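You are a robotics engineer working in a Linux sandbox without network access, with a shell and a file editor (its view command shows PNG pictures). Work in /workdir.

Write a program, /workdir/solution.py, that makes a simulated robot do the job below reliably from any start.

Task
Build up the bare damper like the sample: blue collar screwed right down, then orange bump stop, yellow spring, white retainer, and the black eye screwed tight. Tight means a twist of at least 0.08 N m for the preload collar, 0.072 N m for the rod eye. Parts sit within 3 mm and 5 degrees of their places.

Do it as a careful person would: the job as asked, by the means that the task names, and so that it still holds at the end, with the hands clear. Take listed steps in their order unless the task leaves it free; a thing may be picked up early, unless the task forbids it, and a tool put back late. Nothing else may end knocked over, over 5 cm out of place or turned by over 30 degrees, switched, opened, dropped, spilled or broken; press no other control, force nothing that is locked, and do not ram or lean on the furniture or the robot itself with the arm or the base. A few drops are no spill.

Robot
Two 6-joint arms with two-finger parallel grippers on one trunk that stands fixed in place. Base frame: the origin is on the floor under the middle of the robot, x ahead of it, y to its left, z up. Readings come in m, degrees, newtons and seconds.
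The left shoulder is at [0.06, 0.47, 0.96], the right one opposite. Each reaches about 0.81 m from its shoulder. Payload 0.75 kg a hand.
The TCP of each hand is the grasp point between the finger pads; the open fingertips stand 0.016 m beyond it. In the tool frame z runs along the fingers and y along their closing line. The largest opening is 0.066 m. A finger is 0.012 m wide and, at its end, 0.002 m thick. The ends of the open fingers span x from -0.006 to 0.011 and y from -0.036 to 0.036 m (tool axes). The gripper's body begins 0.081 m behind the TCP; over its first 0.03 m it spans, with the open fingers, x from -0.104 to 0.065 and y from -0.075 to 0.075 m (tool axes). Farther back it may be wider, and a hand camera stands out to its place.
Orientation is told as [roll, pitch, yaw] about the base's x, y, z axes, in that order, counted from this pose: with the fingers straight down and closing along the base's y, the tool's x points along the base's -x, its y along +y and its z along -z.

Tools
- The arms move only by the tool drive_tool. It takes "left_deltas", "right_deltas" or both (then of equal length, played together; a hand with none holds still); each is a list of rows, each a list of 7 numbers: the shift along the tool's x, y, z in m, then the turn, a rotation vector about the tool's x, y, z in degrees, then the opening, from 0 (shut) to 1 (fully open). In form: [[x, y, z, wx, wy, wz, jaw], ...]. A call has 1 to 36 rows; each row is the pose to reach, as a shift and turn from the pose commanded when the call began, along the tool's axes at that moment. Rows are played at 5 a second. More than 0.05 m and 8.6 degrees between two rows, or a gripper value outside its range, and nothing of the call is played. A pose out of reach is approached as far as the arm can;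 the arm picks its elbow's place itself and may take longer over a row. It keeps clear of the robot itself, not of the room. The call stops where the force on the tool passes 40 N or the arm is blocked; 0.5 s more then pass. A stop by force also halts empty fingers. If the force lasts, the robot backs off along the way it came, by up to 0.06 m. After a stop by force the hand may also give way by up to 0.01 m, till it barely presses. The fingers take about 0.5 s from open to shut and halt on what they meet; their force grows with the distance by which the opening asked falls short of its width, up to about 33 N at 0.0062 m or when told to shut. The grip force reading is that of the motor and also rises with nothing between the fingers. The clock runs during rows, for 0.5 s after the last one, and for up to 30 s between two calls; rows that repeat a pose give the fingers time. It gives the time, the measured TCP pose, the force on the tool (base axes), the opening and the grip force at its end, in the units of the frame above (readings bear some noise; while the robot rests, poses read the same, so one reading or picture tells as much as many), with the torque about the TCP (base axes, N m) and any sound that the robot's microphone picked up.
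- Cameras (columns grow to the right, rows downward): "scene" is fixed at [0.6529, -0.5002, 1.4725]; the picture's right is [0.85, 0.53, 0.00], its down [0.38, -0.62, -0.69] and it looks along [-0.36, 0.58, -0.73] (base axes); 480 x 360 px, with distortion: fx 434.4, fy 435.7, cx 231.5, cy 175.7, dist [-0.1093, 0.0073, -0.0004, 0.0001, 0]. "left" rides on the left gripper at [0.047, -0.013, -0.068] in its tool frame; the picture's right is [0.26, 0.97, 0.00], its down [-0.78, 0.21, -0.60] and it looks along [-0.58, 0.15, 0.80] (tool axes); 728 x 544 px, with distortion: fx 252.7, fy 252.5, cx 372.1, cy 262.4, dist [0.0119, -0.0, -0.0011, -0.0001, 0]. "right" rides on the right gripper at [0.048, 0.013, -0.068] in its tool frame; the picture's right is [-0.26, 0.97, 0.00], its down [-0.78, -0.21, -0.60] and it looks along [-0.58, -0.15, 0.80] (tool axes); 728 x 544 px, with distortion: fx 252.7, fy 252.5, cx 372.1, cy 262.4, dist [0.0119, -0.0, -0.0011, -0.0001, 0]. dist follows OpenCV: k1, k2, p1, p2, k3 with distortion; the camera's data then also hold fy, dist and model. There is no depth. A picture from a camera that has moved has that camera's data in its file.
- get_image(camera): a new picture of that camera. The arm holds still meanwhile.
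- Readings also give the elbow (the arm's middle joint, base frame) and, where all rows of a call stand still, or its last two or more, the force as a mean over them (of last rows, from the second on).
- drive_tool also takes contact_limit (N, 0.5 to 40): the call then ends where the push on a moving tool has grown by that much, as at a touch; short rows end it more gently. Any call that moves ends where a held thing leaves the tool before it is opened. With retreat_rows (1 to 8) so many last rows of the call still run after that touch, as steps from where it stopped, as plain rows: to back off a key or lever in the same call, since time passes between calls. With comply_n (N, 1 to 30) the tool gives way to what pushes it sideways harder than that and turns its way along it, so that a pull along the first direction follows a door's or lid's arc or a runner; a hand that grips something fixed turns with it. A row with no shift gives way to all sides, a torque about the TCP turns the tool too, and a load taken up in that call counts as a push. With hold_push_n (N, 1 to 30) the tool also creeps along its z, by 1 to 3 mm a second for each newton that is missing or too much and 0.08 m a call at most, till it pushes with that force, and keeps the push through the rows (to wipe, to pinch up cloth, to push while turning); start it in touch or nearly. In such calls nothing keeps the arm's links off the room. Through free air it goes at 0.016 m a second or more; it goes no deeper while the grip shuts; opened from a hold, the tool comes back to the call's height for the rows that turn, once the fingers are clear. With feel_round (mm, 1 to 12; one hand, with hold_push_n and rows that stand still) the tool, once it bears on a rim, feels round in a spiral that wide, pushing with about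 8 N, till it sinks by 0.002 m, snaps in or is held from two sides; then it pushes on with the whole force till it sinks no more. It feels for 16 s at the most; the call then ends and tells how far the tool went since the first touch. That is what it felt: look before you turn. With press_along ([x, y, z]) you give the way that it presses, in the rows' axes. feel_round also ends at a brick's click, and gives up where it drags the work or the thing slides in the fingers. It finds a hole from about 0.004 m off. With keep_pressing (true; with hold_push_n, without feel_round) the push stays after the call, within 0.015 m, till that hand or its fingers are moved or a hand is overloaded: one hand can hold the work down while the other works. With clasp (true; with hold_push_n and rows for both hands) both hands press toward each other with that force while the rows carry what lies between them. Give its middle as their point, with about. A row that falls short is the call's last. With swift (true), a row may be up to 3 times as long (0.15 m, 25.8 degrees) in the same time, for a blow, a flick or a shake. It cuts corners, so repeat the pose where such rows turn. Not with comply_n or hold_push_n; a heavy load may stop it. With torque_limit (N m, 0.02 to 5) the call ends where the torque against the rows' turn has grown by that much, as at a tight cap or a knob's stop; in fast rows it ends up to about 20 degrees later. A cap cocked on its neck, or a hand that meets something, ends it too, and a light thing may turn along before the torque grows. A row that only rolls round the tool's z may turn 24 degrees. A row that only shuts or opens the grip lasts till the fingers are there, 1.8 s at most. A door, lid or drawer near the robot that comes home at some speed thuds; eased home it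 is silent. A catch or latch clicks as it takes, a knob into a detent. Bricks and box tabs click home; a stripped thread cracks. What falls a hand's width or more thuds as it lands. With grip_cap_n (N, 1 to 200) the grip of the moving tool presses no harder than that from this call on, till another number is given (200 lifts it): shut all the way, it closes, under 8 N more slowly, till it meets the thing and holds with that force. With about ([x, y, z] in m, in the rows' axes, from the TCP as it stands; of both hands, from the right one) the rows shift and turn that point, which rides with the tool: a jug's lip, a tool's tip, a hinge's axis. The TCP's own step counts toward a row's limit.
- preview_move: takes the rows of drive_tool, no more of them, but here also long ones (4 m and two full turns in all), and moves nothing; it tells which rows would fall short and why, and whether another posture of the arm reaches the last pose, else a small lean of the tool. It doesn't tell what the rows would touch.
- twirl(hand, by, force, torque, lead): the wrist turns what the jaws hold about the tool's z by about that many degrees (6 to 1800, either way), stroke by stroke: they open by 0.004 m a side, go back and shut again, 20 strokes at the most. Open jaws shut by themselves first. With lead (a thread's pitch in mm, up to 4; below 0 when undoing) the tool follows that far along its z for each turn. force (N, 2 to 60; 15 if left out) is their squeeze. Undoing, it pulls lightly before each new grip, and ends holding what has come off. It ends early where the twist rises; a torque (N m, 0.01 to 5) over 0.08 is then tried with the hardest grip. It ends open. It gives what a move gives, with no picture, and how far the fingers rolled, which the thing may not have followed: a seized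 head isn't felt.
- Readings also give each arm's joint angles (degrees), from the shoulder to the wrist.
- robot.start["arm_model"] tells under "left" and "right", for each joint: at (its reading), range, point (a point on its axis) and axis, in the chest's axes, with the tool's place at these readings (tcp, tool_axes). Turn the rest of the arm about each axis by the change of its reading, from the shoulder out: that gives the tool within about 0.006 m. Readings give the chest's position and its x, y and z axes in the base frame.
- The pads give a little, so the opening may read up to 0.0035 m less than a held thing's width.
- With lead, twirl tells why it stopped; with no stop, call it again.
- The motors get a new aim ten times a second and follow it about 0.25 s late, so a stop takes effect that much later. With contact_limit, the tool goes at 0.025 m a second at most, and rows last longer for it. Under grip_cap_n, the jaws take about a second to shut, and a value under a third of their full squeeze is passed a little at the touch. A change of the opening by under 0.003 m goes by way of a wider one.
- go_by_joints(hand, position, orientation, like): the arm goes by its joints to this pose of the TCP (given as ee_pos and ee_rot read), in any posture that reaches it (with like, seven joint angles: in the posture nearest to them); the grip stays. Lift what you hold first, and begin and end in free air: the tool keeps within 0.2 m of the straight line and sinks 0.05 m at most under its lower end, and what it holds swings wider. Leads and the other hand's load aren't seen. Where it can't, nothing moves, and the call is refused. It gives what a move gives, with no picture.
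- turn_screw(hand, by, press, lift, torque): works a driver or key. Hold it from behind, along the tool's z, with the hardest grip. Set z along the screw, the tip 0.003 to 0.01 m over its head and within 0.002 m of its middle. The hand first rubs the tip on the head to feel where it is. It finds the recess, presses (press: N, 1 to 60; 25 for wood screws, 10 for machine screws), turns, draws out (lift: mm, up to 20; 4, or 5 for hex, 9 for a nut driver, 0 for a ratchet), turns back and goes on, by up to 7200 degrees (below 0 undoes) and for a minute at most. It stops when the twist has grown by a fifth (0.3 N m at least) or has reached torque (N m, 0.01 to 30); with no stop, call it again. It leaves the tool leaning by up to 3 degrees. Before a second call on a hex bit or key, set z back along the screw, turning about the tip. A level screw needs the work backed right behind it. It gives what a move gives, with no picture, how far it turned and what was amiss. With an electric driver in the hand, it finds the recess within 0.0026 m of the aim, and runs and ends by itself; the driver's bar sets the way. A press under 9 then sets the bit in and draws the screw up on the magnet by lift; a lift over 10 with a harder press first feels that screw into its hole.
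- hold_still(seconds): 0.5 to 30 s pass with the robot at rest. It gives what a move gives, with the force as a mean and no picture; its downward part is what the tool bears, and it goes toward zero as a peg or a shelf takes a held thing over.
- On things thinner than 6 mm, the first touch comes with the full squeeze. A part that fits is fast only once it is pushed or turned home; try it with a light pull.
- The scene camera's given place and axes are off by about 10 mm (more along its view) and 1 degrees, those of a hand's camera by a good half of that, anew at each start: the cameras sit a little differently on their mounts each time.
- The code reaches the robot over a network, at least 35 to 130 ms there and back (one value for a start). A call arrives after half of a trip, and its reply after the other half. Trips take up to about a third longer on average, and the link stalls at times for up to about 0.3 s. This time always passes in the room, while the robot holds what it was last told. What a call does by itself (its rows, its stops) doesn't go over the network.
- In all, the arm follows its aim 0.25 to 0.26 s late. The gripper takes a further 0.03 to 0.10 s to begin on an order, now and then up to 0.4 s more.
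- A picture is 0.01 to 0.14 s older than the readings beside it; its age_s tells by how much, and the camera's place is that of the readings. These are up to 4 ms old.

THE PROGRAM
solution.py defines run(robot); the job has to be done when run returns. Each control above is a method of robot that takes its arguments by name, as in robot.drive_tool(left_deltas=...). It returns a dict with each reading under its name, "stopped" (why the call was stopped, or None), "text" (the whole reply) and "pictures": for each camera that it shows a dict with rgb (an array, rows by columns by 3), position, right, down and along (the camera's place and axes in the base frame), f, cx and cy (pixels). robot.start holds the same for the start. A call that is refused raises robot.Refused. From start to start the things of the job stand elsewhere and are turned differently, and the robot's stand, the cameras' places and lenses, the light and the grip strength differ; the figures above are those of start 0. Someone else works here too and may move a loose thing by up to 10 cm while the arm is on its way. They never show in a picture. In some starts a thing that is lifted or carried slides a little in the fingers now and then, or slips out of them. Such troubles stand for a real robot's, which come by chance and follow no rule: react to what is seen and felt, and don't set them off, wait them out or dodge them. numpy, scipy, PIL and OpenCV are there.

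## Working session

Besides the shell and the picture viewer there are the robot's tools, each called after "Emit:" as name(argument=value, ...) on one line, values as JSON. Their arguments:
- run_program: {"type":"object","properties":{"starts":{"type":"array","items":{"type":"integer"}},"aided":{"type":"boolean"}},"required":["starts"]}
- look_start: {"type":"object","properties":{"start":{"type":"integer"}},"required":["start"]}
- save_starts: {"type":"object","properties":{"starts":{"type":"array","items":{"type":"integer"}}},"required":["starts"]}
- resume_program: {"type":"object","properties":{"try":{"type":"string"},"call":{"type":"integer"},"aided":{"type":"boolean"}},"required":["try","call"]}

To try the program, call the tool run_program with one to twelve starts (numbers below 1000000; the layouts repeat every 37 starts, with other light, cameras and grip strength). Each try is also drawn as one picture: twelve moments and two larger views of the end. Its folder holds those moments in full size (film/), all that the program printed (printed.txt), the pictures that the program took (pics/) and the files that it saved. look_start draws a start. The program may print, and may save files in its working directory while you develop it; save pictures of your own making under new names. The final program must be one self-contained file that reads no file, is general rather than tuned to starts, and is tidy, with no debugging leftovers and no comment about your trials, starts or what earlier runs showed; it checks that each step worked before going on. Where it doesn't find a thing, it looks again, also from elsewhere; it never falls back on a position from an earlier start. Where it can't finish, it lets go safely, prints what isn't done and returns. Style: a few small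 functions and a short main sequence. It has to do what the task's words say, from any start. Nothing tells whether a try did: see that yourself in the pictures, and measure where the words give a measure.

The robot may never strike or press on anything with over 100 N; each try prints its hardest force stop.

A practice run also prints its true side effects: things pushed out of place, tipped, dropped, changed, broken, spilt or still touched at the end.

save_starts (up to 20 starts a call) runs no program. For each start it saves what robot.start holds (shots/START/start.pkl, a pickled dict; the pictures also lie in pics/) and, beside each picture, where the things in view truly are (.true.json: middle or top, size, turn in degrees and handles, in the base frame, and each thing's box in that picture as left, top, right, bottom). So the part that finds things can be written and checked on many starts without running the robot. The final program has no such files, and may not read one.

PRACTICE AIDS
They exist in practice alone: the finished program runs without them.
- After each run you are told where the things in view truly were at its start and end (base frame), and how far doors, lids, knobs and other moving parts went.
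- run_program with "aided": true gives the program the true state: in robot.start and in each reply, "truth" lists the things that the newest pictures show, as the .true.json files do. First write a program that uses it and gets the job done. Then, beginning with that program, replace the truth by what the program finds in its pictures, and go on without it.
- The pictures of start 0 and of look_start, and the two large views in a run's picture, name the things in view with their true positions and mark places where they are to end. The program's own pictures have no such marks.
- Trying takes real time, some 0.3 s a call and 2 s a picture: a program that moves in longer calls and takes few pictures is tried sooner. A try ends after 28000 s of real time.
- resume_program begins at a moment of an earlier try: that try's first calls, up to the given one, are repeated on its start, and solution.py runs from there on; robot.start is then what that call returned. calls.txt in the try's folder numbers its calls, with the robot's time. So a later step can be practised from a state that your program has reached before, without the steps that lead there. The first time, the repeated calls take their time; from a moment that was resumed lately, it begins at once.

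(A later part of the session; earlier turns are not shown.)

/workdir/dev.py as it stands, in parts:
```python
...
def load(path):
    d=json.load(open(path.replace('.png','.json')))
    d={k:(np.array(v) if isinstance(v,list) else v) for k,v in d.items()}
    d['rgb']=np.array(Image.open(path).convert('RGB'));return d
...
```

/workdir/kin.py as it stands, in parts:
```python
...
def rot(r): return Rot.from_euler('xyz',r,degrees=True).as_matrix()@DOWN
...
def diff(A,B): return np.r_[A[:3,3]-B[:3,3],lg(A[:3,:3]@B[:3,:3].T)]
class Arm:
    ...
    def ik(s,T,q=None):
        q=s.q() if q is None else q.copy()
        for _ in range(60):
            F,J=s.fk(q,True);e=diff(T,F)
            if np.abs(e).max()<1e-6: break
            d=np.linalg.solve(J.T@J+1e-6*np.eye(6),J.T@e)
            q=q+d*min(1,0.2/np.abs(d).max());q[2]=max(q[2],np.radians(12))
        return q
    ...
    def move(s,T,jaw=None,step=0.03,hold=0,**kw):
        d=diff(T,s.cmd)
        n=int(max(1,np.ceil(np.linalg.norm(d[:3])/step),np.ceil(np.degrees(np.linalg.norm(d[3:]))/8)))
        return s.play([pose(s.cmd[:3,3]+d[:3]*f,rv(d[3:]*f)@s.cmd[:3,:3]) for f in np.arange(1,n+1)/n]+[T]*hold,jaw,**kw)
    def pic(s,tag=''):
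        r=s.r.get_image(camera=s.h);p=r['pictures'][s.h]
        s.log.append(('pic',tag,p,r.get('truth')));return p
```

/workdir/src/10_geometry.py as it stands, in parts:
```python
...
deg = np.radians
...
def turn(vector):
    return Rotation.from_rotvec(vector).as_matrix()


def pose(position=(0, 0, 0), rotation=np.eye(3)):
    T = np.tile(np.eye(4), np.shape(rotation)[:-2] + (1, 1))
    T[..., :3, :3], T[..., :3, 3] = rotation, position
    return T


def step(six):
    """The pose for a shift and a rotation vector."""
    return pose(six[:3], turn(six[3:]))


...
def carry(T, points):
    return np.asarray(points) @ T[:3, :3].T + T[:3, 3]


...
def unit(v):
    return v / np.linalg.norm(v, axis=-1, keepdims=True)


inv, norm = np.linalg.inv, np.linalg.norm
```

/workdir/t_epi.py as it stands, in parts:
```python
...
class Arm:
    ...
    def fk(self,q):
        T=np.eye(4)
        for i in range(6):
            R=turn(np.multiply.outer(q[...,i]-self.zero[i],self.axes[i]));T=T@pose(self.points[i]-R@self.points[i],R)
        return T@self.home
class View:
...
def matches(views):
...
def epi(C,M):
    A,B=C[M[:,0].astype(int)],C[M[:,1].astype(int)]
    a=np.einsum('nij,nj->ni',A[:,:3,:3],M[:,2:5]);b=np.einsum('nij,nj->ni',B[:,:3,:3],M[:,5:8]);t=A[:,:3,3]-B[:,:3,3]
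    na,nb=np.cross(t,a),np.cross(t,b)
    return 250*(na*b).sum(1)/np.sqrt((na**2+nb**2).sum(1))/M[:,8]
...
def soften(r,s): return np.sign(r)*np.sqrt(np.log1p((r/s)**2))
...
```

View /workdir/view/m1.png

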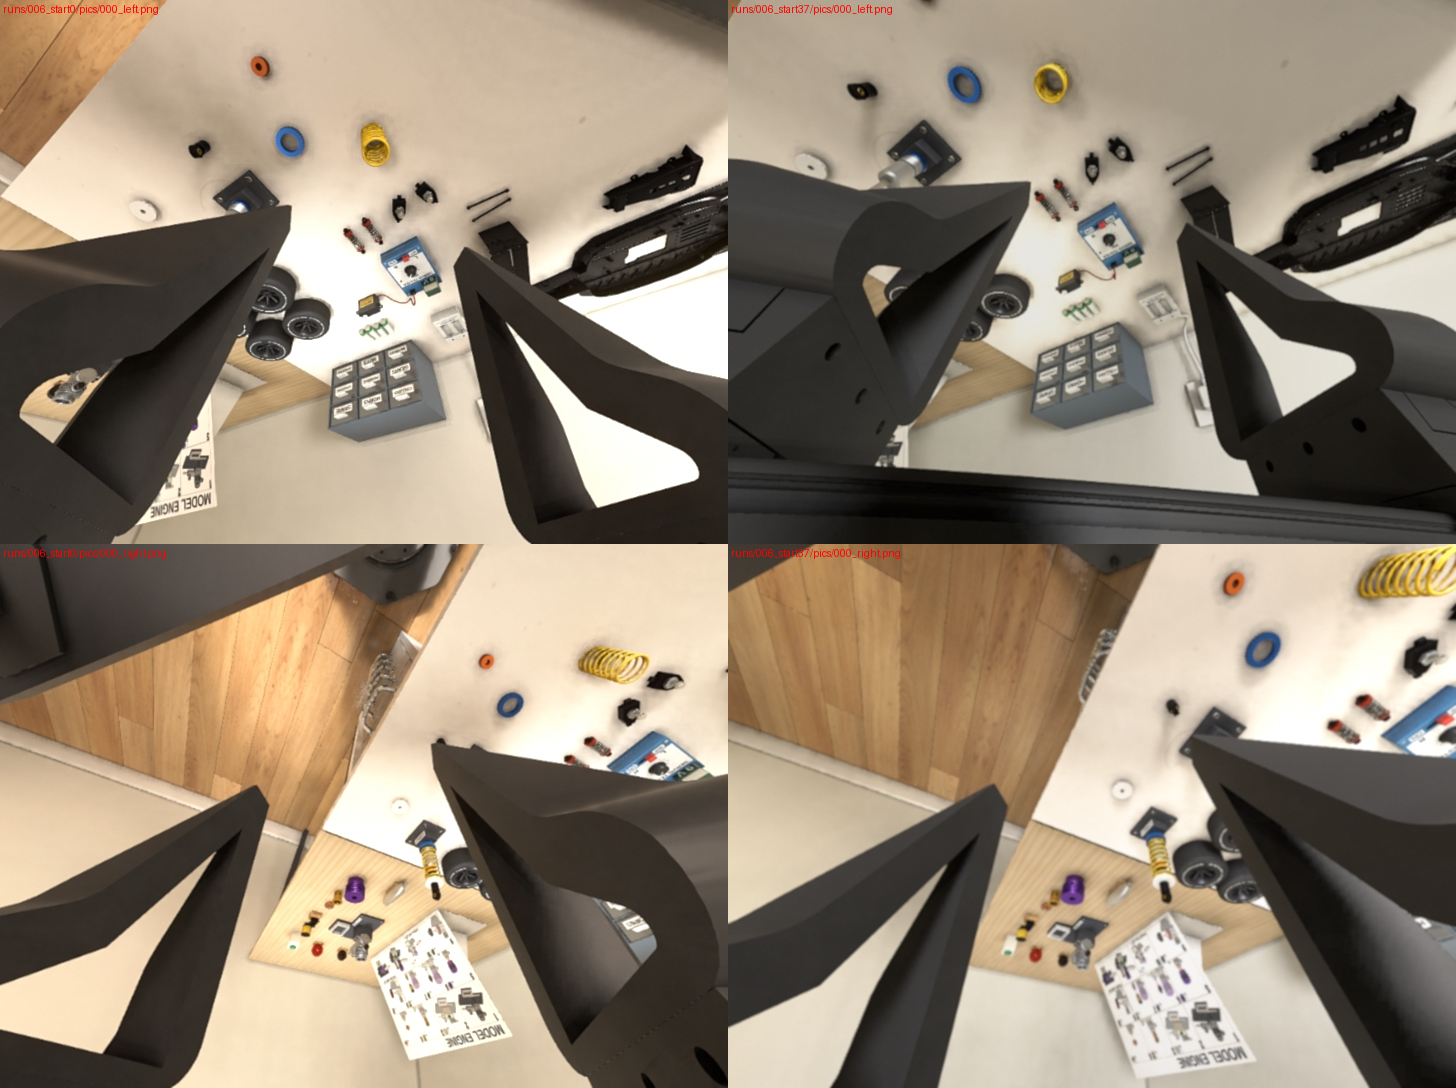

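```bash
cd /workdir; cat > t_epi2.py <<'EOF'
from t_epi import *
import os
def grav(arm,q):
    T=np.eye(4);ax=[];pt=[];Ts=[]
    for i in range(6):
        ax.append(T[:3,:3]@arm.axes[i]);pt.append(carry(T,arm.points[i]))
        R=turn((q[i]-arm.zero[i])*arm.axes[i]);T=T@pose(arm.points[i]-R@arm.points[i],R)
    F=T@arm.home
    ms=[(1,.8,(pt[1]+pt[2])/2),(2,.3,(pt[2]+pt[3])/2),(3,.4,(pt[3]+pt[4])/2),(4,.1,pt[5]),(5,.6,carry(F,[-.005,0,-.11]))]
    return np.array([sum(m*ax[j]@np.cross(c-pt[j],[0,0,-9.81]) for k,m,c in ms if k>=j) for j in range(6)])
for run in ['006_start0','006_start37']:
    start,*logs=pickle.load(open(f'runs/{run}/log.pkl','rb'))
    V,R,t,X,c=pickle.load(open(f'runs/{run}/sfm.pkl','rb'))
    arms=[Arm(start,'right'),Arm(start,'left')]
    views=[View(arms[h=='left'],l[2],p) for p,h,l in V]
    for a in arms:
        m=cv2.erode((np.percentile([v.rgb.mean(2) for v in views if v.arm is a],85,axis=0)>130).astype(np.uint8),np.ones((13,13)))
        for v in views:
            if v.arm is a: v.mask=m
    f=f'runs/{run}/M.npy'
    if not os.path.exists(f): np.save(f,matches(views))
    M=np.load(f)
    M=M[norm(M[:,2:5]-M[:,5:8],axis=1)>.02]
    M=M[np.random.default_rng(0).permutation(len(M))[:25000]]
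    G=np.array([grav(v.arm,v.q) for v in views]);Q=np.array([v.q for v in views]);side=np.array([v.arm is arms[1] for v in views])*1
    D=np.sign(np.diff(Q,axis=0,prepend=Q[:1]))
    print(G.std(0),G.mean(0))
    def res(x,use,M):
        y=x.reshape(2,-1);C=np.empty((len(views),4,4));k=12;ex={}
        for u,n in use: ex[u]=y[:,k:k+n];k+=n
        for s,a in enumerate(arms):
            i=side==s;q=Q[i]+y[s,:6]
            if 'flex' in ex: q=q+G[i]*ex['flex'][s]*.01
            if 'play' in ex: q=q+np.tanh(G[i]/.03)*ex['play'][s]*.01
            if 'dir' in ex: q=q+D[i]*ex['dir'][s]*.01
            if 'gain' in ex: q=q+(Q[i]-Q[i].mean(0))*ex['gain'][s]*.02
            if 'sag' in ex: pass
            C[i]=a.fk(q)@np.array([v.mount for v in views if v.arm is a])@step(y[s,6:12])
        if 'lens' in ex:
            M=M.copy()
            for c,i in ((2,0),(5,1)):
                L=ex['lens'][side[M[:,i].astype(int)]]*.01;n=M[:,c:c+2]/M[:,c+2:c+3]
                n=n*(1+L[:,:1]+L[:,3:4]*(n**2).sum(1,keepdims=True))+L[:,1:3];M[:,c:c+3]=unit(np.c_[n,np.ones(len(n))])
        return epi(C,M)
    P=np.r_[deg([1.5,1,1,3,2,3]),[.007]*3,deg([.7]*3)];x0=np.zeros(24)
    for s in [8,3,1,.4]:
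        x0=least_squares(lambda x:np.r_[soften(res(x,[],M),s),x/np.tile(P,2)],x0,x_scale=np.tile(P,2),max_nfev=10,ftol=1e-4).x
    M=M[abs(res(x0,[],M))<3]
    for use in [[],[('lens',4)],[('flex',6)],[('play',6)],[('dir',6)],[('gain',6)],[('lens',4),('flex',6),('play',6),('dir',6)]]:
        n=sum(k for _,k in use);p=np.tile(np.r_[P,np.ones(n)],2);x=np.c_[x0.reshape(2,12),np.zeros((2,n))].ravel()
        r=least_squares(lambda x:np.r_[soften(res(x,use,M),.3),x/p],x,x_scale=p,max_nfev=15,ftol=1e-5);x=r.x
        print(run,use,len(M),round(r.cost),np.median(abs(res(x,use,M))).round(3))
        for y in x.reshape(2,-1): print('   ',np.degrees(y[:6]).round(2),(y[6:9]*1000).round(1),np.degrees(y[9:12]).round(2),y[12:].round(2))
EOF
python t_epi2.py
```

```text
[0.    0.6   0.141 0.105 0.088 0.002] [ 0.     7.571  3.413  0.009  0.157 -0.   ]
006_start0 [] 16534 5885 0.16
    [ 0.66  0.22  0.26 -1.9  -0.22  0.74] [12.1 -1.4 -0.4] [ 0.05 -1.09  1.39] []
    [ 1.41  0.32  0.15 -4.24  0.03  1.72] [-0.8 -3.  -1.5] [ 0.17 -0.63  1.49] []
006_start0 [('lens', 4)] 16534 5864 0.159
    [ 0.64  0.19  0.28 -1.9  -0.21  0.8 ] [11.8 -1.7 -0.1] [ 0.1  -1.09  1.34] [0.04 0.16 0.13 0.07]
    [ 1.43  0.29  0.18 -4.26 -0.    1.53] [-1.2 -3.  -2.5] [ 0.1  -0.56  1.35] [-0.23  0.16 -0.15 -0.09]
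006_start0 [('flex', 6)] 16534 5827 0.157
    [ 0.65  0.93 -0.53 -1.9  -0.21  0.13] [12.5 -0.9  0.1] [ 0.06 -1.41  1.84] [-0.   -0.09  0.21  0.15 -0.02  1.22]
    [ 1.3   0.62 -0.73 -4.24  0.05  1.2 ] [-1.1 -2.9 -1.6] [ 0.15 -0.35  1.12] [-0.   -0.04  0.4  -0.16 -0.41  0.76]
006_start0 [('play', 6)] 16534 5856 0.157
    [ 0.68  0.17  0.18 -1.9  -0.29  0.69] [12.1 -1.6 -0. ] [ 0.08 -1.11  1.42] [-0.    0.07  0.08  0.01  0.15  0.39]
    [ 1.4   0.25  0.1  -4.24 -0.06  1.75] [-0.8 -3.2 -1.5] [ 0.17 -0.66  1.52] [-0.    0.12  0.04  0.    0.25  0.24]
006_start0 [('dir', 6)] 16534 5770 0.154
    [ 0.67  0.27  0.22 -1.91 -0.23  1.32] [11.6 -1.5 -0.2] [ 0.07 -0.74  0.92] [ 0.02 -0.02 -0.01 -0.   -0.02  0.  ]
    [ 1.39  0.33  0.17 -4.22 -0.    0.72] [-1.6 -3.  -1.3] [ 0.17 -0.02  0.67] [ 0.01 -0.04 -0.04 -0.   -0.01 -0.02]
006_start0 [('gain', 6)] 16534 5847 0.157
    [ 0.67  0.36  0.09 -1.91 -0.23  0.28] [12.4 -1.5  0.4] [ 0.08 -1.34  1.73] [ 0.14 -0.02  0.05 -0.04 -0.03  0.  ]
    [ 1.32  0.43  0.08 -4.24  0.03  1.34] [-1.  -3.2 -1.8] [ 0.14 -0.41  1.21] [0.04 0.   0.05 0.04 0.05 0.  ]
006_start0 [('lens', 4), ('flex', 6), ('play', 6), ('dir', 6)] 16534 5711 0.149
    [ 0.68  0.53 -0.12 -1.91 -0.27  1.43] [11.3 -1.8  0. ] [ 0.14 -0.71  0.83] [-0.06  0.14  0.16 -0.01  0.   -0.06  0.07  0.29  0.07  0.    0.    0.28 -0.05 -0.02  0.09  0.14  0.01 -0.02 -0.01 -0.01 -0.02  0.  ]
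    [ 1.33  0.29 -0.48 -4.24 -0.04  0.36] [-2.1 -3.3 -2.1] [0.11 0.14 0.43] [-0.25  0.11 -0.09 -0.09  0.   -0.01  0.42  0.01 -0.45  0.01 -0.    0.14 -0.26  0.    0.11  0.25  0.01 -0.03 -0.03 -0.   -0.01 -0.03]
[0.    0.598 0.139 0.105 0.086 0.002] [ 0.     7.565  3.413  0.011  0.157 -0.001]
006_start37 [] 18318 10056 0.327
    [ 0.85  0.44 -0.07 -1.76 -0.27  1.31] [ 4.7 -1.9  5.6] [-0.47 -1.15  1.3 ] []
    [ 1.32  0.12  0.26 -4.34  0.22  2.06] [ -0.3   6.8 -15.5] [-0.27 -1.25  1.37] []
006_start37 [('lens', 4)] 18318 10002 0.322
    [ 0.83  0.43 -0.08 -1.78 -0.24  1.3 ] [ 4.6 -1.9  6.9] [-0.41 -1.13  1.29] [ 0.18 -0.03  0.16  0.45]
    [ 1.37  0.06  0.27 -4.35  0.23  2.16] [ -0.2   6.9 -15.2] [-0.39 -1.37  1.41] [-0.15  0.17 -0.23  0.4 ]
006_start37 [('flex', 6)] 18318 9882 0.313
    [ 0.68  0.38  0.21 -1.8  -0.45  1.48] [ 3.9 -3.3  9. ] [-0.41 -0.94  1.11] [ 0.    0.03 -0.08  1.2   1.47  0.14]
    [ 1.29  1.48 -1.29 -4.31  0.06  1.46] [ -0.8   6.6 -13.8] [-0.18 -0.89  0.88] [ 0.   -0.14  0.46  0.04  0.59 -0.36]
006_start37 [('play', 6)] 18318 10021 0.327
    [ 0.86  0.32 -0.03 -1.76 -0.41  1.1 ] [ 4.8 -2.2  6.3] [-0.47 -1.26  1.47] [ 0.    0.15  0.    0.07  0.26 -0.01]
    [ 1.31  0.14  0.23 -4.32  0.6   2.  ] [ -0.4   7.  -15.7] [-0.26 -1.19  1.31] [-0.    0.05  0.11 -0.01 -0.73 -0.07]
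006_start37 [('dir', 6)] 18318 8808 0.275
    [ 0.77  0.42 -0.12 -1.89 -0.1   1.85] [ 4.3 -1.9  6.2] [-0.36 -0.9   0.91] [ 0.   -0.02 -0.02 -0.1  -0.1  -0.14]
    [ 1.38  0.11  0.2  -4.26  0.13 -1.06] [ -3.2   7.4 -13.9] [-0.17  0.67 -1.17] [ 0.02 -0.12 -0.11 -0.12 -0.08 -0.25]
006_start37 [('gain', 6)] 18318 9893 0.316
    [ 0.63  0.18  0.24 -1.8  -0.32  1.74] [ 4.  -3.7  7.1] [-0.36 -0.87  0.94] [ 0.16  0.53  0.33 -0.1  -0.05 -0.04]
    [ 1.42  0.62 -0.44 -4.41  0.35  1.88] [ -0.5   7.  -14.5] [-0.15 -0.99  1.13] [ 0.17 -0.03  0.15 -0.03 -0.12 -0.2 ]
006_start37 [('lens', 4), ('flex', 6), ('play', 6), ('dir', 6)] 18318 8602 0.261
    [ 0.67  0.04  0.75 -1.88 -0.5   2.32] [ 3.6 -3.1  8.7] [-0.29 -0.53  0.57] [-0.12 -0.04  0.16  0.1  -0.    0.08 -0.42  0.85  1.59 -0.04  0.   -0.01  0.41  0.03  0.17 -1.29  0.03 -0.03 -0.03 -0.07 -0.08 -0.13]
    [ 1.37  0.68 -0.84 -4.25  0.25 -1.58] [ -3.7   7.7 -13.7] [-0.25  0.92 -1.58] [-0.27  0.16 -0.29  0.13 -0.   -0.07  0.51  0.09  0.09  0.02  0.    0.36 -0.45 -0.02 -0.39  0.14  0.02 -0.11 -0.11 -0.11 -0.08 -0.25]
```

```bash
cd /workdir; df -h . | tail -1; du -sh runs/*; head -8 runs/006_start0/calls.txt | cut -c1-200
cat > rec.py <<'EOF'
import pickle, os
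class Rec:
    """dev wrapper: logs all calls (without rgb)"""
    def __init__(s,robot):
        s.r=robot;s.start=robot.start;s.Refused=robot.Refused;s.log=[('start',{},s.strip(robot.start))];s.truth=robot.start.get('truth')
    def strip(s,r):
        r=dict(r)
        if r.get('pictures'): r['pictures']={c:{k:v for k,v in p.items() if k!='rgb'} for c,p in r['pictures'].items()}
        return r
    def __getattr__(s,n):
        f=getattr(s.r,n)
        def g(**kw):
            try: r=f(**kw)
            except s.Refused as e:
                s.log.append((n,kw,{'refused':str(e)}));raise
            if r.get('truth') is not None: s.truth=r['truth']
            s.log.append((n,kw,s.strip(r)));return r
        return g
    def note(s,*a): s.log.append(('note',{},a))
    def save(s): pickle.dump(s.log,open('log.pkl','wb'))
EOF
cat > solution.py <<'EOF'
import sys, pickle
sys.path.insert(0,'/workdir')
from kin import *
from rec import Rec
S=[((0.30,0.20,1.02),(0,-15,-20)),((0.28,0.10,1.00),(0,-20,5)),((0.36,0.06,0.97),(0,-10,45)),((0.34,0.00,0.98),(0,-5,-55)),((0.42,0.10,0.97),(15,10,-45)),((0.45,0.12,0.98),(0,-15,-100)),((0.50,0.20,0.98),(0,-20,-140)),((0.32,0.22,0.96),(0,-35,-55))]
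def run(robot):
    robot=Rec(robot)
    L=Arm(robot,'left');A=Arm(robot,'right')
    L.move(pose([0.25,0.40,1.05],rot([0,0,0])))
    for arm,sg in [(A,-1),(L,1)]:
        for p,r in S:
            T=pose(np.multiply(p,[1,sg,1]),rot(np.multiply(r,[sg,1,sg])))
            r=arm.move(T,hold=3)
            if r['stopped']: print(r['text'])
            robot.note('cmd',arm.h,T)
            arm.pic()
        arm.move(pose([0.25,0.40*sg,1.05],rot([0,0,0])))
    robot.save()
EOF
python -c "
from dev import *
from kin import *
import solution
s=pickle.load(open('shots/0/start.pkl','rb'))
A=Arm(None,'left',s);q=None
for p,r in solution.S:
    q=A.ik(pose(p,rot(r)),q);print(np.degrees(q).round(),abs(diff(A.fk(q),pose(p,rot(r)))).max())
"
```

```text
/dev/vda        252G  2.1G   80G   3% /
1.2M	runs/002_start1
8.3M	runs/004_start0
133M	runs/005_start0
214M	runs/006_start0
212M	runs/006_start37
17M	runs/007_start0
1 1.8 s drive_tool
2 3.6 s drive_tool
3 5.6 s drive_tool
4 5.7 s get_image
5 7.4 s drive_tool
6 7.5 s get_image
7 8.8 s drive_tool
8 8.9 s get_image
[ 53.  -7. 107.  -9.  68.  35.] 1.0031797614828974e-10
[ 68.  10.  91. -20.  74.  78.] 6.073621684952753e-10
[ 58.  33.  59. -10.  90. 103.] 8.043727350859342e-10
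[59. 38. 49. -0. 89.  4.] 9.565027936364601e-11
[ 51.  45.  39. -15. 107.   2.] 4.9732570561733525e-09
[ 37.  29.  64.  14.  80. -65.] 1.0347359095330988e-08
[  25.   41.   45.   18.  102. -113.] 2.41607479911643e-07
[ 39. -14. 132.  19.  29. -30.] 3.145269068865436e-09
```

Emit:
run_program(starts=[0,1,2,3,5,7,9,17,20,28], aided=true)

```text
start 0: the program ran to its end; ended at 52 s after 35 calls; force stops 0; side effects: none; picture: runs/008_start0/film.png
truly, at the start (base frame, m): bump stop middle [0.316, 0.022, 0.756], turned -69.0 degrees; coil spring middle [0.354, 0.153, 0.787], turned -109.0 degrees; spring retainer middle [0.524, -0.143, 0.754], turned -100.0 degrees; preload collar middle [0.384, 0.054, 0.754], turned -77.0 degrees; rod eye middle [0.415, -0.05, 0.765], turned 19.0 degrees; wheel nut middle [0.442, 0.216, 0.78], turned -75.0 degrees; wheel nut middle [0.41, 0.247, 0.78], turned -25.0 degrees; hub carrier middle [0.445, 0.216, 0.766], turned -75.0 degrees; hub carrier middle [0.411, 0.25, 0.766], turned -25.0 degrees; model shock absorber middle [0.482, 0.178, 0.757], turned -45.0 degrees; model shock absorber middle [0.507, 0.153, 0.757], turned -45.0 degrees; shock absorber rod middle [0.5, 0.196, 0.757], slid to -0.0 (shut 0.0, open 0.011); tester switch middle [0.516, 0.247, 0.78], slid to 0.0 (shut 0.0, open 0.01); shock absorber rod middle [0.525, 0.171, 0.757], slid to -0.0 (shut 0.0, open 0.011); tester knob middle [0.541, 0.265, 0.782], turned to 45.0 degrees (shut 0.0, open 135.0); drive shaft middle [0.402, 0.345, 0.753], turned -49.0 degrees
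truly, at the end (base frame, m): bump stop middle [0.316, 0.022, 0.756], turned -69.0 degrees; coil spring middle [0.354, 0.153, 0.787], turned -109.0 degrees; spring retainer middle [0.524, -0.143, 0.754], turned -100.0 degrees; preload collar middle [0.384, 0.054, 0.754], turned -77.0 degrees; rod eye middle [0.415, -0.05, 0.765], turned 19.0 degrees; drive shaft middle [0.402, 0.345, 0.753], turned -49.0 degrees; drive shaft middle [0.417, 0.361, 0.753], turned -39.0 degrees; gearbox cover middle [0.332, 0.57, 0.761], turned -139.0 degrees; wheel nut middle [0.41, 0.247, 0.78], turned -25.0 degrees; model rear wing middle [0.488, 0.417, 0.781], turned 39.0 degrees; hub carrier middle [0.411, 0.25, 0.766], turned -25.0 degrees; wheel nut middle [0.442, 0.216, 0.78], turned -75.0 degrees; hub carrier middle [0.445, 0.216, 0.766], turned -75.0 degrees; tester switch middle [0.516, 0.247, 0.78], slid to 0.0 (shut 0.0, open 0.01); tester knob middle [0.541, 0.265, 0.782], turned to 45.0 degrees (shut 0.0, open 135.0); nine volt battery middle [0.564, 0.311, 0.778], turned -45.0 degrees
truly, parts that move: shock absorber rod slides from 0 (shut) to 11 (open) mm: -0 at the start, -0 to -0 on the way, -0 at the end; tester switch slides from 0 (shut) to 10 (open) mm: 0 at the start, 0 to 0 on the way, 0 at the end; tester knob turns from 0 (shut) to 135 (open) degrees: 45 at the start, 45 to 45 on the way, 45 at the end; servo arm turns from -70 (shut) to 70 (open) degrees: 20 at the start, 20 to 20 on the way, 20 at the end

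start 1: the program ran to its end; ended at 52 s after 35 calls; force stops 0; side effects: none; picture: runs/008_start1/film.png
truly, at the start (base frame, m): bump stop middle [0.299, 0.013, 0.756], turned 84.0 degrees; coil spring middle [0.482, 0.155, 0.787], turned -29.0 degrees; spring retainer middle [0.356, -0.058, 0.754], turned 76.0 degrees; preload collar middle [0.392, 0.037, 0.754], turned 19.0 degrees; rod eye middle [0.41, -0.118, 0.765], turned -153.0 degrees; wheel nut middle [0.565, 0.14, 0.78], turned -120.0 degrees; hub carrier middle [0.568, 0.138, 0.766], turned -120.0 degrees; model shock absorber middle [0.567, 0.085, 0.757], turned -90.0 degrees; model shock absorber middle [0.567, 0.05, 0.757], turned -90.0 degrees; hub carrier middle [0.568, 0.186, 0.766], turned -70.0 degrees; shock absorber rod middle [0.592, 0.085, 0.757], slid to -0.0 (shut 0.0, open 0.011); shock absorber rod middle [0.592, 0.05, 0.757], slid to -0.0 (shut 0.0, open 0.011); tester switch middle [0.64, 0.11, 0.78], slid to 0.0 (shut 0.0, open 0.01); tester knob middle [0.67, 0.105, 0.782], turned to 45.0 degrees (shut 0.0, open 135.0); narrow model wheel middle [0.575, -0.135, 0.771], turned -40.0 degrees; drive shaft middle [0.628, 0.26, 0.753], turned -94.0 degrees
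truly, at the end (base frame, m): bump stop middle [0.299, 0.013, 0.756], turned 84.0 degrees; coil spring middle [0.482, 0.155, 0.787], turned -29.0 degrees; spring retainer middle [0.356, -0.058, 0.754], turned 76.0 degrees; preload collar middle [0.392, 0.037, 0.754], turned 19.0 degrees; rod eye middle [0.41, -0.118, 0.765], turned -153.0 degrees; cooling head middle [0.41, -0.455, 0.764], turned -90.0 degrees; cylinder liner middle [0.39, -0.525, 0.755], turned -90.0 degrees; silencer middle [0.515, -0.428, 0.757], turned -90.0 degrees
truly, parts that move: shock absorber rod slides from 0 (shut) to 11 (open) mm: -0 at the start, -0 to -0 on the way, -0 at the end; tester switch slides from 0 (shut) to 10 (open) mm: 0 at the start, 0 to 0 on the way, 0 at the end; tester knob turns from 0 (shut) to 135 (open) degrees: 45 at the start, 45 to 45 on the way, 45 at the end; servo arm turns from -70 (shut) to 70 (open) degrees: 20 at the start, 20 to 20 on the way, 20 at the end

start 2: the program ran to its end; ended at 51 s after 35 calls; force stops 0; side effects: none; picture: runs/008_start2/film.png
truly, at the start (base frame, m): bump stop middle [0.36, 0.106, 0.756], turned -29.0 degrees; coil spring middle [0.457, 0.112, 0.787], turned -39.0 degrees; spring retainer middle [0.442, -0.115, 0.754], turned -22.0 degrees; preload collar middle [0.409, 0.051, 0.754], turned -171.0 degrees; rod eye middle [0.509, -0.087, 0.765], turned -126.0 degrees; hub carrier middle [0.617, 0.189, 0.766], turned -120.0 degrees; hub carrier middle [0.618, 0.236, 0.766], turned -70.0 degrees; model shock absorber middle [0.617, 0.135, 0.757], turned -90.0 degrees; model shock absorber middle [0.617, 0.1, 0.757], turned -90.0 degrees; shock absorber rod middle [0.642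, 0.135, 0.757], slid to -0.0 (shut 0.0, open 0.011); shock absorber rod middle [0.642, 0.1, 0.757], slid to -0.0 (shut 0.0, open 0.011); tester switch middle [0.69, 0.16, 0.78], slid to 0.0 (shut 0.0, open 0.01); drive shaft middle [0.678, 0.31, 0.753], turned -94.0 degrees; tester knob middle [0.72, 0.155, 0.782], turned to 45.0 degrees (shut 0.0, open 135.0)
truly, at the end (base frame, m): bump stop middle [0.36, 0.106, 0.756], turned -29.0 degrees; coil spring middle [0.457, 0.112, 0.787], turned -39.0 degrees; spring retainer middle [0.442, -0.115, 0.754], turned -22.0 degrees; preload collar middle [0.409, 0.051, 0.754], turned -171.0 degrees; rod eye middle [0.509, -0.087, 0.765], turned -126.0 degrees; cooling head middle [0.46, -0.405, 0.764], turned -90.0 degrees; cylinder liner middle [0.44, -0.475, 0.755], turned -90.0 degrees; silencer middle [0.565, -0.378, 0.757], turned -90.0 degrees
truly, parts that move: shock absorber rod slides from 0 (shut) to 11 (open) mm: -0 at the start, -0 to -0 on the way, -0 at the end; tester switch slides from 0 (shut) to 10 (open) mm: 0 at the start, 0 to 0 on the way, 0 at the end; tester knob turns from 0 (shut) to 135 (open) degrees: 45 at the start, 45 to 45 on the way, 45 at the end; servo arm turns from -70 (shut) to 70 (open) degrees: 20 at the start, 20 to 20 on the way, 20 at the end

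start 3: the program ran to its end; ended at 52 s after 35 calls; force stops 0; side effects: none; picture: runs/008_start3/film.png
truly, at the start (base frame, m): bump stop middle [0.378, 0.04, 0.756], turned -16.0 degrees; coil spring middle [0.403, 0.129, 0.787], turned -38.0 degrees; spring retainer middle [0.378, -0.29, 0.754], turned 36.0 degrees; preload collar middle [0.484, -0.005, 0.754], turned -33.0 degrees; rod eye middle [0.355, -0.081, 0.765], turned 14.0 degrees; narrow model wheel middle [0.575, -0.185, 0.771], turned -40.0 degrees; wide model wheel middle [0.58, -0.29, 0.776], turned -90.0 degrees; hub carrier middle [0.567, 0.089, 0.766], turned -120.0 degrees; hub carrier middle [0.568, 0.136, 0.766], turned -70.0 degrees; model shock absorber middle [0.567, 0.035, 0.757], turned -90.0 degrees; model shock absorber middle [0.567, 0.0, 0.757], turned -90.0 degrees; shock absorber rod middle [0.592, 0.035, 0.757], slid to -0.0 (shut 0.0, open 0.011); shock absorber rod middle [0.592, 0.0, 0.757], slid to -0.0 (shut 0.0, open 0.011); tester switch middle [0.64, 0.06, 0.78], slid to 0.0 (shut 0.0, open 0.01); cooling head middle [0.41, -0.505, 0.764], turned -90.0 degrees; narrow model wheel middle [0.68, -0.185, 0.771], turned -15.0 degrees
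truly, at the end (base frame, m): bump stop middle [0.378, 0.04, 0.756], turned -16.0 degrees; coil spring middle [0.403, 0.129, 0.787], turned -38.0 degrees; spring retainer middle [0.378, -0.29, 0.754], turned 36.0 degrees; preload collar middle [0.484, -0.005, 0.754], turned -33.0 degrees; rod eye middle [0.355, -0.081, 0.765], turned 14.0 degrees; cooling head middle [0.41, -0.505, 0.764], turned -90.0 degrees; cylinder liner middle [0.39, -0.575, 0.755], turned -90.0 degrees; silencer middle [0.515, -0.478, 0.757], turned -90.0 degrees; wide model wheel middle [0.58, -0.29, 0.776], turned -90.0 degrees
truly, parts that move: shock absorber rod slides from 0 (shut) to 11 (open) mm: -0 at the start, -0 to -0 on the way, -0 at the end; tester switch slides from 0 (shut) to 10 (open) mm: 0 at the start, 0 to 0 on the way, 0 at the end; tester knob turns from 0 (shut) to 135 (open) degrees: 45 at the start, 45 to 45 on the way, 45 at the end; servo arm turns from -70 (shut) to 70 (open) degrees: 20 at the start, 20 to 20 on the way, 20 at the end

start 5: the program ran to its end; ended at 51 s after 35 calls; force stops 0; side effects: none; picture: runs/008_start5/film.png
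truly, at the start (base frame, m): bump stop middle [0.348, 0.093, 0.756], turned 144.0 degrees; coil spring middle [0.436, 0.145, 0.787], turned 154.0 degrees; spring retainer middle [0.383, 0.017, 0.754], turned 24.0 degrees; preload collar middle [0.467, 0.065, 0.754], turned -137.0 degrees; rod eye middle [0.289, -0.031, 0.765], turned -175.0 degrees; narrow model wheel middle [0.575, -0.185, 0.771], turned -40.0 degrees; model shock absorber middle [0.567, 0.0, 0.757], turned -90.0 degrees; model shock absorber middle [0.567, 0.035, 0.757], turned -90.0 degrees; shock absorber rod middle [0.592, 0.0, 0.757], slid to -0.0 (shut 0.0, open 0.011); wide model wheel middle [0.58, -0.29, 0.776], turned -90.0 degrees; shock absorber rod middle [0.592, 0.035, 0.757], slid to -0.0 (shut 0.0, open 0.011); hub carrier middle [0.567, 0.089, 0.766], turned -120.0 degrees; hub carrier middle [0.568, 0.136, 0.766], turned -70.0 degrees; tester switch middle [0.64, 0.06, 0.78], slid to 0.0 (shut 0.0, open 0.01); narrow model wheel middle [0.68, -0.185, 0.771], turned -15.0 degrees; tester knob middle [0.67, 0.055, 0.782], turned to 45.0 degrees (shut 0.0, open 135.0)
truly, at the end (base frame, m): bump stop middle [0.348, 0.093, 0.756], turned 144.0 degrees; coil spring middle [0.436, 0.145, 0.787], turned 154.0 degrees; spring retainer middle [0.383, 0.017, 0.754], turned 24.0 degrees; preload collar middle [0.467, 0.065, 0.754], turned -137.0 degrees; rod eye middle [0.289, -0.031, 0.765], turned -175.0 degrees; cooling head middle [0.41, -0.505, 0.764], turned -90.0 degrees; cylinder liner middle [0.39, -0.575, 0.755], turned -90.0 degrees; silencer middle [0.515, -0.478, 0.757], turned -90.0 degrees; wide model wheel middle [0.58, -0.29, 0.776], turned -90.0 degrees
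truly, parts that move: shock absorber rod slides from 0 (shut) to 11 (open) mm: -0 at the start, -0 to -0 on the way, -0 at the end; tester switch slides from 0 (shut) to 10 (open) mm: 0 at the start, 0 to 0 on the way, 0 at the end; tester knob turns from 0 (shut) to 135 (open) degrees: 45 at the start, 45 to 45 on the way, 45 at the end; servo arm turns from -70 (shut) to 70 (open) degrees: 20 at the start, 20 to 20 on the way, 20 at the end

start 7: the program ran to its end; ended at 50 s after 35 calls; force stops 0; side effects: none; picture: runs/008_start7/film.png
truly, at the start (base frame, m): bump stop middle [0.324, 0.1, 0.756], turned 142.0 degrees; coil spring middle [0.497, 0.148, 0.787], turned 178.0 degrees; spring retainer middle [0.461, -0.078, 0.754], turned -38.0 degrees; preload collar middle [0.51, 0.097, 0.754], turned -178.0 degrees; rod eye middle [0.349, -0.107, 0.765], turned 16.0 degrees; narrow model wheel middle [0.575, -0.085, 0.771], turned -40.0 degrees; wide model wheel middle [0.58, -0.19, 0.776], turned -90.0 degrees; model shock absorber middle [0.567, 0.1, 0.757], turned -90.0 degrees; model shock absorber middle [0.567, 0.135, 0.757], turned -90.0 degrees
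truly, at the end (base frame, m): bump stop middle [0.324, 0.1, 0.756], turned 142.0 degrees; coil spring middle [0.497, 0.148, 0.787], turned 178.0 degrees; spring retainer middle [0.461, -0.078, 0.754], turned -38.0 degrees; preload collar middle [0.51, 0.097, 0.754], turned -178.0 degrees; rod eye middle [0.349, -0.107, 0.765], turned 16.0 degrees; cooling head middle [0.41, -0.405, 0.764], turned -90.0 degrees; cylinder liner middle [0.39, -0.475, 0.755], turned -90.0 degrees; silencer middle [0.515, -0.378, 0.757], turned -90.0 degrees; wheel nut middle [0.565, 0.235, 0.78], turned -70.0 degrees
truly, parts that move: shock absorber rod slides from 0 (shut) to 11 (open) mm: -0 at the start, -0 to -0 on the way, -0 at the end; tester switch slides from 0 (shut) to 10 (open) mm: 0 at the start, 0 to 0 on the way, 0 at the end; tester knob turns from 0 (shut) to 135 (open) degrees: 45 at the start, 45 to 45 on the way, 45 at the end; servo arm turns from -70 (shut) to 70 (open) degrees: 20 at the start, 20 to 20 on the way, 20 at the end

start 9: the program ran to its end; ended at 50 s after 35 calls; force stops 0; side effects: none; picture: runs/008_start9/film.png
truly, at the start (base frame, m): bump stop middle [0.407, -0.007, 0.756], turned 24.0 degrees; coil spring middle [0.418, 0.041, 0.787], turned 96.0 degrees; spring retainer middle [0.388, -0.112, 0.754], turned 10.0 degrees; preload collar middle [0.377, 0.092, 0.754], turned 6.0 degrees; rod eye middle [0.372, -0.035, 0.765], turned 115.0 degrees; narrow model wheel middle [0.625, -0.135, 0.771], turned -40.0 degrees; wheel nut middle [0.615, 0.185, 0.78], turned -70.0 degrees; wide model wheel middle [0.63, -0.24, 0.776], turned -90.0 degrees; hub carrier middle [0.617, 0.139, 0.766], turned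 -120.0 degrees; hub carrier middle [0.618, 0.186, 0.766], turned -70.0 degrees; model shock absorber middle [0.617, 0.085, 0.757], turned -90.0 degrees; model shock absorber middle [0.617, 0.05, 0.757], turned -90.0 degrees; shock absorber rod middle [0.642, 0.085, 0.757], slid to -0.0 (shut 0.0, open 0.011); shock absorber rod middle [0.642, 0.05, 0.757], slid to -0.0 (shut 0.0, open 0.011)
truly, at the end (base frame, m): bump stop middle [0.407, -0.007, 0.756], turned 24.0 degrees; coil spring middle [0.418, 0.041, 0.787], turned 96.0 degrees; spring retainer middle [0.388, -0.112, 0.754], turned 10.0 degrees; preload collar middle [0.377, 0.092, 0.754], turned 6.0 degrees; rod eye middle [0.372, -0.035, 0.765], turned 115.0 degrees; cooling head middle [0.46, -0.455, 0.764], turned -90.0 degrees; cylinder liner middle [0.44, -0.525, 0.755], turned -90.0 degrees; silencer middle [0.565, -0.428, 0.757], turned -90.0 degrees
truly, parts that move: shock absorber rod slides from 0 (shut) to 11 (open) mm: -0 at the start, -0 to -0 on the way, -0 at the end; tester switch slides from 0 (shut) to 10 (open) mm: 0 at the start, 0 to 0 on the way, 0 at the end; tester knob turns from 0 (shut) to 135 (open) degrees: 45 at the start, 45 to 45 on the way, 45 at the end; servo arm turns from -70 (shut) to 70 (open) degrees: 20 at the start, 20 to 20 on the way, 20 at the end

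start 17: the program ran to its end; ended at 54 s after 35 calls; force stops 0; side effects: none; picture: runs/008_start17/film.png
truly, at the start (base frame, m): bump stop middle [0.236, 0.094, 0.756], turned 153.0 degrees; coil spring middle [0.343, 0.047, 0.787], turned -65.0 degrees; spring retainer middle [0.548, -0.002, 0.754], turned 132.0 degrees; preload collar middle [0.519, 0.135, 0.754], turned 76.0 degrees; rod eye middle [0.36, 0.161, 0.765], turned 10.0 degrees; wheel nut middle [0.442, 0.286, 0.78], turned -75.0 degrees; wheel nut middle [0.41, 0.318, 0.78], turned -25.0 degrees; hub carrier middle [0.445, 0.287, 0.766], turned -75.0 degrees; hub carrier middle [0.411, 0.321, 0.766], turned -25.0 degrees; model shock absorber middle [0.482, 0.249, 0.757], turned -45.0 degrees; model shock absorber middle [0.507, 0.224, 0.757], turned -45.0 degrees; shock absorber rod middle [0.5, 0.267, 0.757], slid to -0.0 (shut 0.0, open 0.011); tester switch middle [0.516, 0.318, 0.78], slid to 0.0 (shut 0.0, open 0.01); shock absorber rod middle [0.525, 0.242, 0.757], slid to -0.0 (shut 0.0, open 0.011); tester knob middle [0.541, 0.336, 0.782], turned to 45.0 degrees (shut 0.0, open 135.0); drive shaft middle [0.402, 0.416, 0.753], turned -49.0 degrees
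truly, at the end (base frame, m): bump stop middle [0.236, 0.094, 0.756], turned 153.0 degrees; coil spring middle [0.343, 0.047, 0.787], turned -65.0 degrees; spring retainer middle [0.548, -0.002, 0.754], turned 132.0 degrees; preload collar middle [0.519, 0.135, 0.754], turned 76.0 degrees; rod eye middle [0.36, 0.161, 0.765], turned 10.0 degrees; hub carrier middle [0.411, 0.321, 0.766], turned -25.0 degrees; wheel nut middle [0.442, 0.286, 0.78], turned -75.0 degrees; hub carrier middle [0.445, 0.287, 0.766], turned -75.0 degrees; tester switch middle [0.516, 0.318, 0.78], slid to 0.0 (shut 0.0, open 0.01); tester knob middle [0.541, 0.336, 0.782], turned to 45.0 degrees (shut 0.0, open 135.0); model shock absorber middle [0.482, 0.249, 0.757], turned -45.0 degrees; shock absorber rod middle [0.5, 0.267, 0.757], slid to -0.0 (shut 0.0, open 0.011); servo tester middle [0.549, 0.344, 0.763], turned -45.0 degrees; model shock absorber middle [0.507, 0.224, 0.757], turned -45.0 degrees; shock absorber rod middle [0.525, 0.242, 0.757], slid to -0.0 (shut 0.0, open 0.011)
truly, parts that move: shock absorber rod slides from 0 (shut) to 11 (open) mm: -0 at the start, -0 to -0 on the way, -0 at the end; tester switch slides from 0 (shut) to 10 (open) mm: 0 at the start, 0 to 0 on the way, 0 at the end; tester knob turns from 0 (shut) to 135 (open) degrees: 45 at the start, 45 to 45 on the way, 45 at the end

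start 20: the program ran to its end; ended at 53 s after 35 calls; force stops 0; side effects: none; picture: runs/008_start20/film.png
truly, at the start (base frame, m): bump stop middle [0.281, -0.101, 0.756], turned 154.0 degrees; coil spring middle [0.308, 0.091, 0.787], turned 58.0 degrees; spring retainer middle [0.38, -0.254, 0.754], turned 42.0 degrees; preload collar middle [0.335, -0.063, 0.754], turned -85.0 degrees; rod eye middle [0.339, -0.177, 0.765], turned -64.0 degrees; hub carrier middle [0.567, 0.038, 0.766], turned -120.0 degrees; hub carrier middle [0.568, 0.086, 0.766], turned -70.0 degrees; model shock absorber middle [0.567, -0.015, 0.757], turned -90.0 degrees; model shock absorber middle [0.567, -0.05, 0.757], turned -90.0 degrees; shock absorber rod middle [0.592, -0.015, 0.757], slid to -0.0 (shut 0.0, open 0.011); shock absorber rod middle [0.592, -0.05, 0.757], slid to -0.0 (shut 0.0, open 0.011); tester switch middle [0.64, 0.01, 0.78], slid to 0.0 (shut 0.0, open 0.01)
truly, at the end (base frame, m): bump stop middle [0.281, -0.101, 0.756], turned 154.0 degrees; coil spring middle [0.308, 0.091, 0.787], turned 58.0 degrees; spring retainer middle [0.38, -0.254, 0.754], turned 42.0 degrees; preload collar middle [0.335, -0.063, 0.754], turned -85.0 degrees; rod eye middle [0.339, -0.177, 0.765], turned -64.0 degrees; cooling head middle [0.41, -0.555, 0.764], turned -90.0 degrees; cylinder liner middle [0.39, -0.625, 0.755], turned -90.0 degrees; silencer middle [0.515, -0.528, 0.757], turned -90.0 degrees; wide model wheel middle [0.58, -0.34, 0.776], turned -90.0 degrees
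truly, parts that move: shock absorber rod slides from 0 (shut) to 11 (open) mm: -0 at the start, -0 to -0 on the way, -0 at the end; tester switch slides from 0 (shut) to 10 (open) mm: 0 at the start, 0 to 0 on the way, 0 at the end; tester knob turns from 0 (shut) to 135 (open) degrees: 45 at the start, 45 to 45 on the way, 45 at the end; servo arm turns from -70 (shut) to 70 (open) degrees: 20 at the start, 20 to 20 on the way, 20 at the end

start 28: the program ran to its end; ended at 53 s after 35 calls; force stops 0; side effects: none; picture: runs/008_start28/film.png
truly, at the start (base frame, m): bump stop middle [0.388, 0.195, 0.756], turned -114.0 degrees; coil spring middle [0.429, 0.296, 0.787], turned 160.0 degrees; spring retainer middle [0.407, -0.031, 0.754], turned 40.0 degrees; preload collar middle [0.355, 0.072, 0.754], turned 50.0 degrees; rod eye middle [0.321, -0.067, 0.765], turned 27.0 degrees; wheel nut middle [0.565, 0.285, 0.78], turned -70.0 degrees; wheel nut middle [0.565, 0.24, 0.78], turned -120.0 degrees; hub carrier middle [0.568, 0.286, 0.766], turned -70.0 degrees; hub carrier middle [0.568, 0.238, 0.766], turned -120.0 degrees; model shock absorber middle [0.567, 0.185, 0.757], turned -90.0 degrees; shock absorber rod middle [0.592, 0.185, 0.757], slid to -0.0 (shut 0.0, open 0.011); model shock absorber middle [0.567, 0.15, 0.757], turned -90.0 degrees; tester switch middle [0.64, 0.21, 0.78], slid to 0.0 (shut 0.0, open 0.01); drive shaft middle [0.628, 0.36, 0.753], turned -94.0 degrees; shock absorber rod middle [0.592, 0.15, 0.757], slid to -0.0 (shut 0.0, open 0.011); drive shaft middle [0.65, 0.36, 0.753], turned -84.0 degrees
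truly, at the end (base frame, m): bump stop middle [0.388, 0.195, 0.756], turned -114.0 degrees; coil spring middle [0.429, 0.296, 0.787], turned 160.0 degrees; spring retainer middle [0.407, -0.031, 0.754], turned 40.0 degrees; preload collar middle [0.355, 0.072, 0.754], turned 50.0 degrees; rod eye middle [0.321, -0.067, 0.765], turned 27.0 degrees; cylinder liner middle [0.39, -0.425, 0.755], turned -90.0 degrees; cooling head middle [0.41, -0.355, 0.764], turned -90.0 degrees; silencer middle [0.515, -0.328, 0.757], turned -90.0 degrees; wheel nut middle [0.565, 0.285, 0.78], turned -70.0 degrees; wheel nut middle [0.565, 0.24, 0.78], turned -120.0 degrees; hub carrier middle [0.568, 0.286, 0.766], turned -70.0 degrees
truly, parts that move: shock absorber rod slides from 0 (shut) to 11 (open) mm: -0 at the start, -0 to -0 on the way, -0 at the end; tester switch slides from 0 (shut) to 10 (open) mm: 0 at the start, 0 to 0 on the way, 0 at the end; servo arm turns from -70 (shut) to 70 (open) degrees: 20 at the start, 20 to 20 on the way, 20 at the end; tester knob turns from 0 (shut) to 135 (open) degrees: 45 at the start, 45 to 45 on the way, 45 at the end
```

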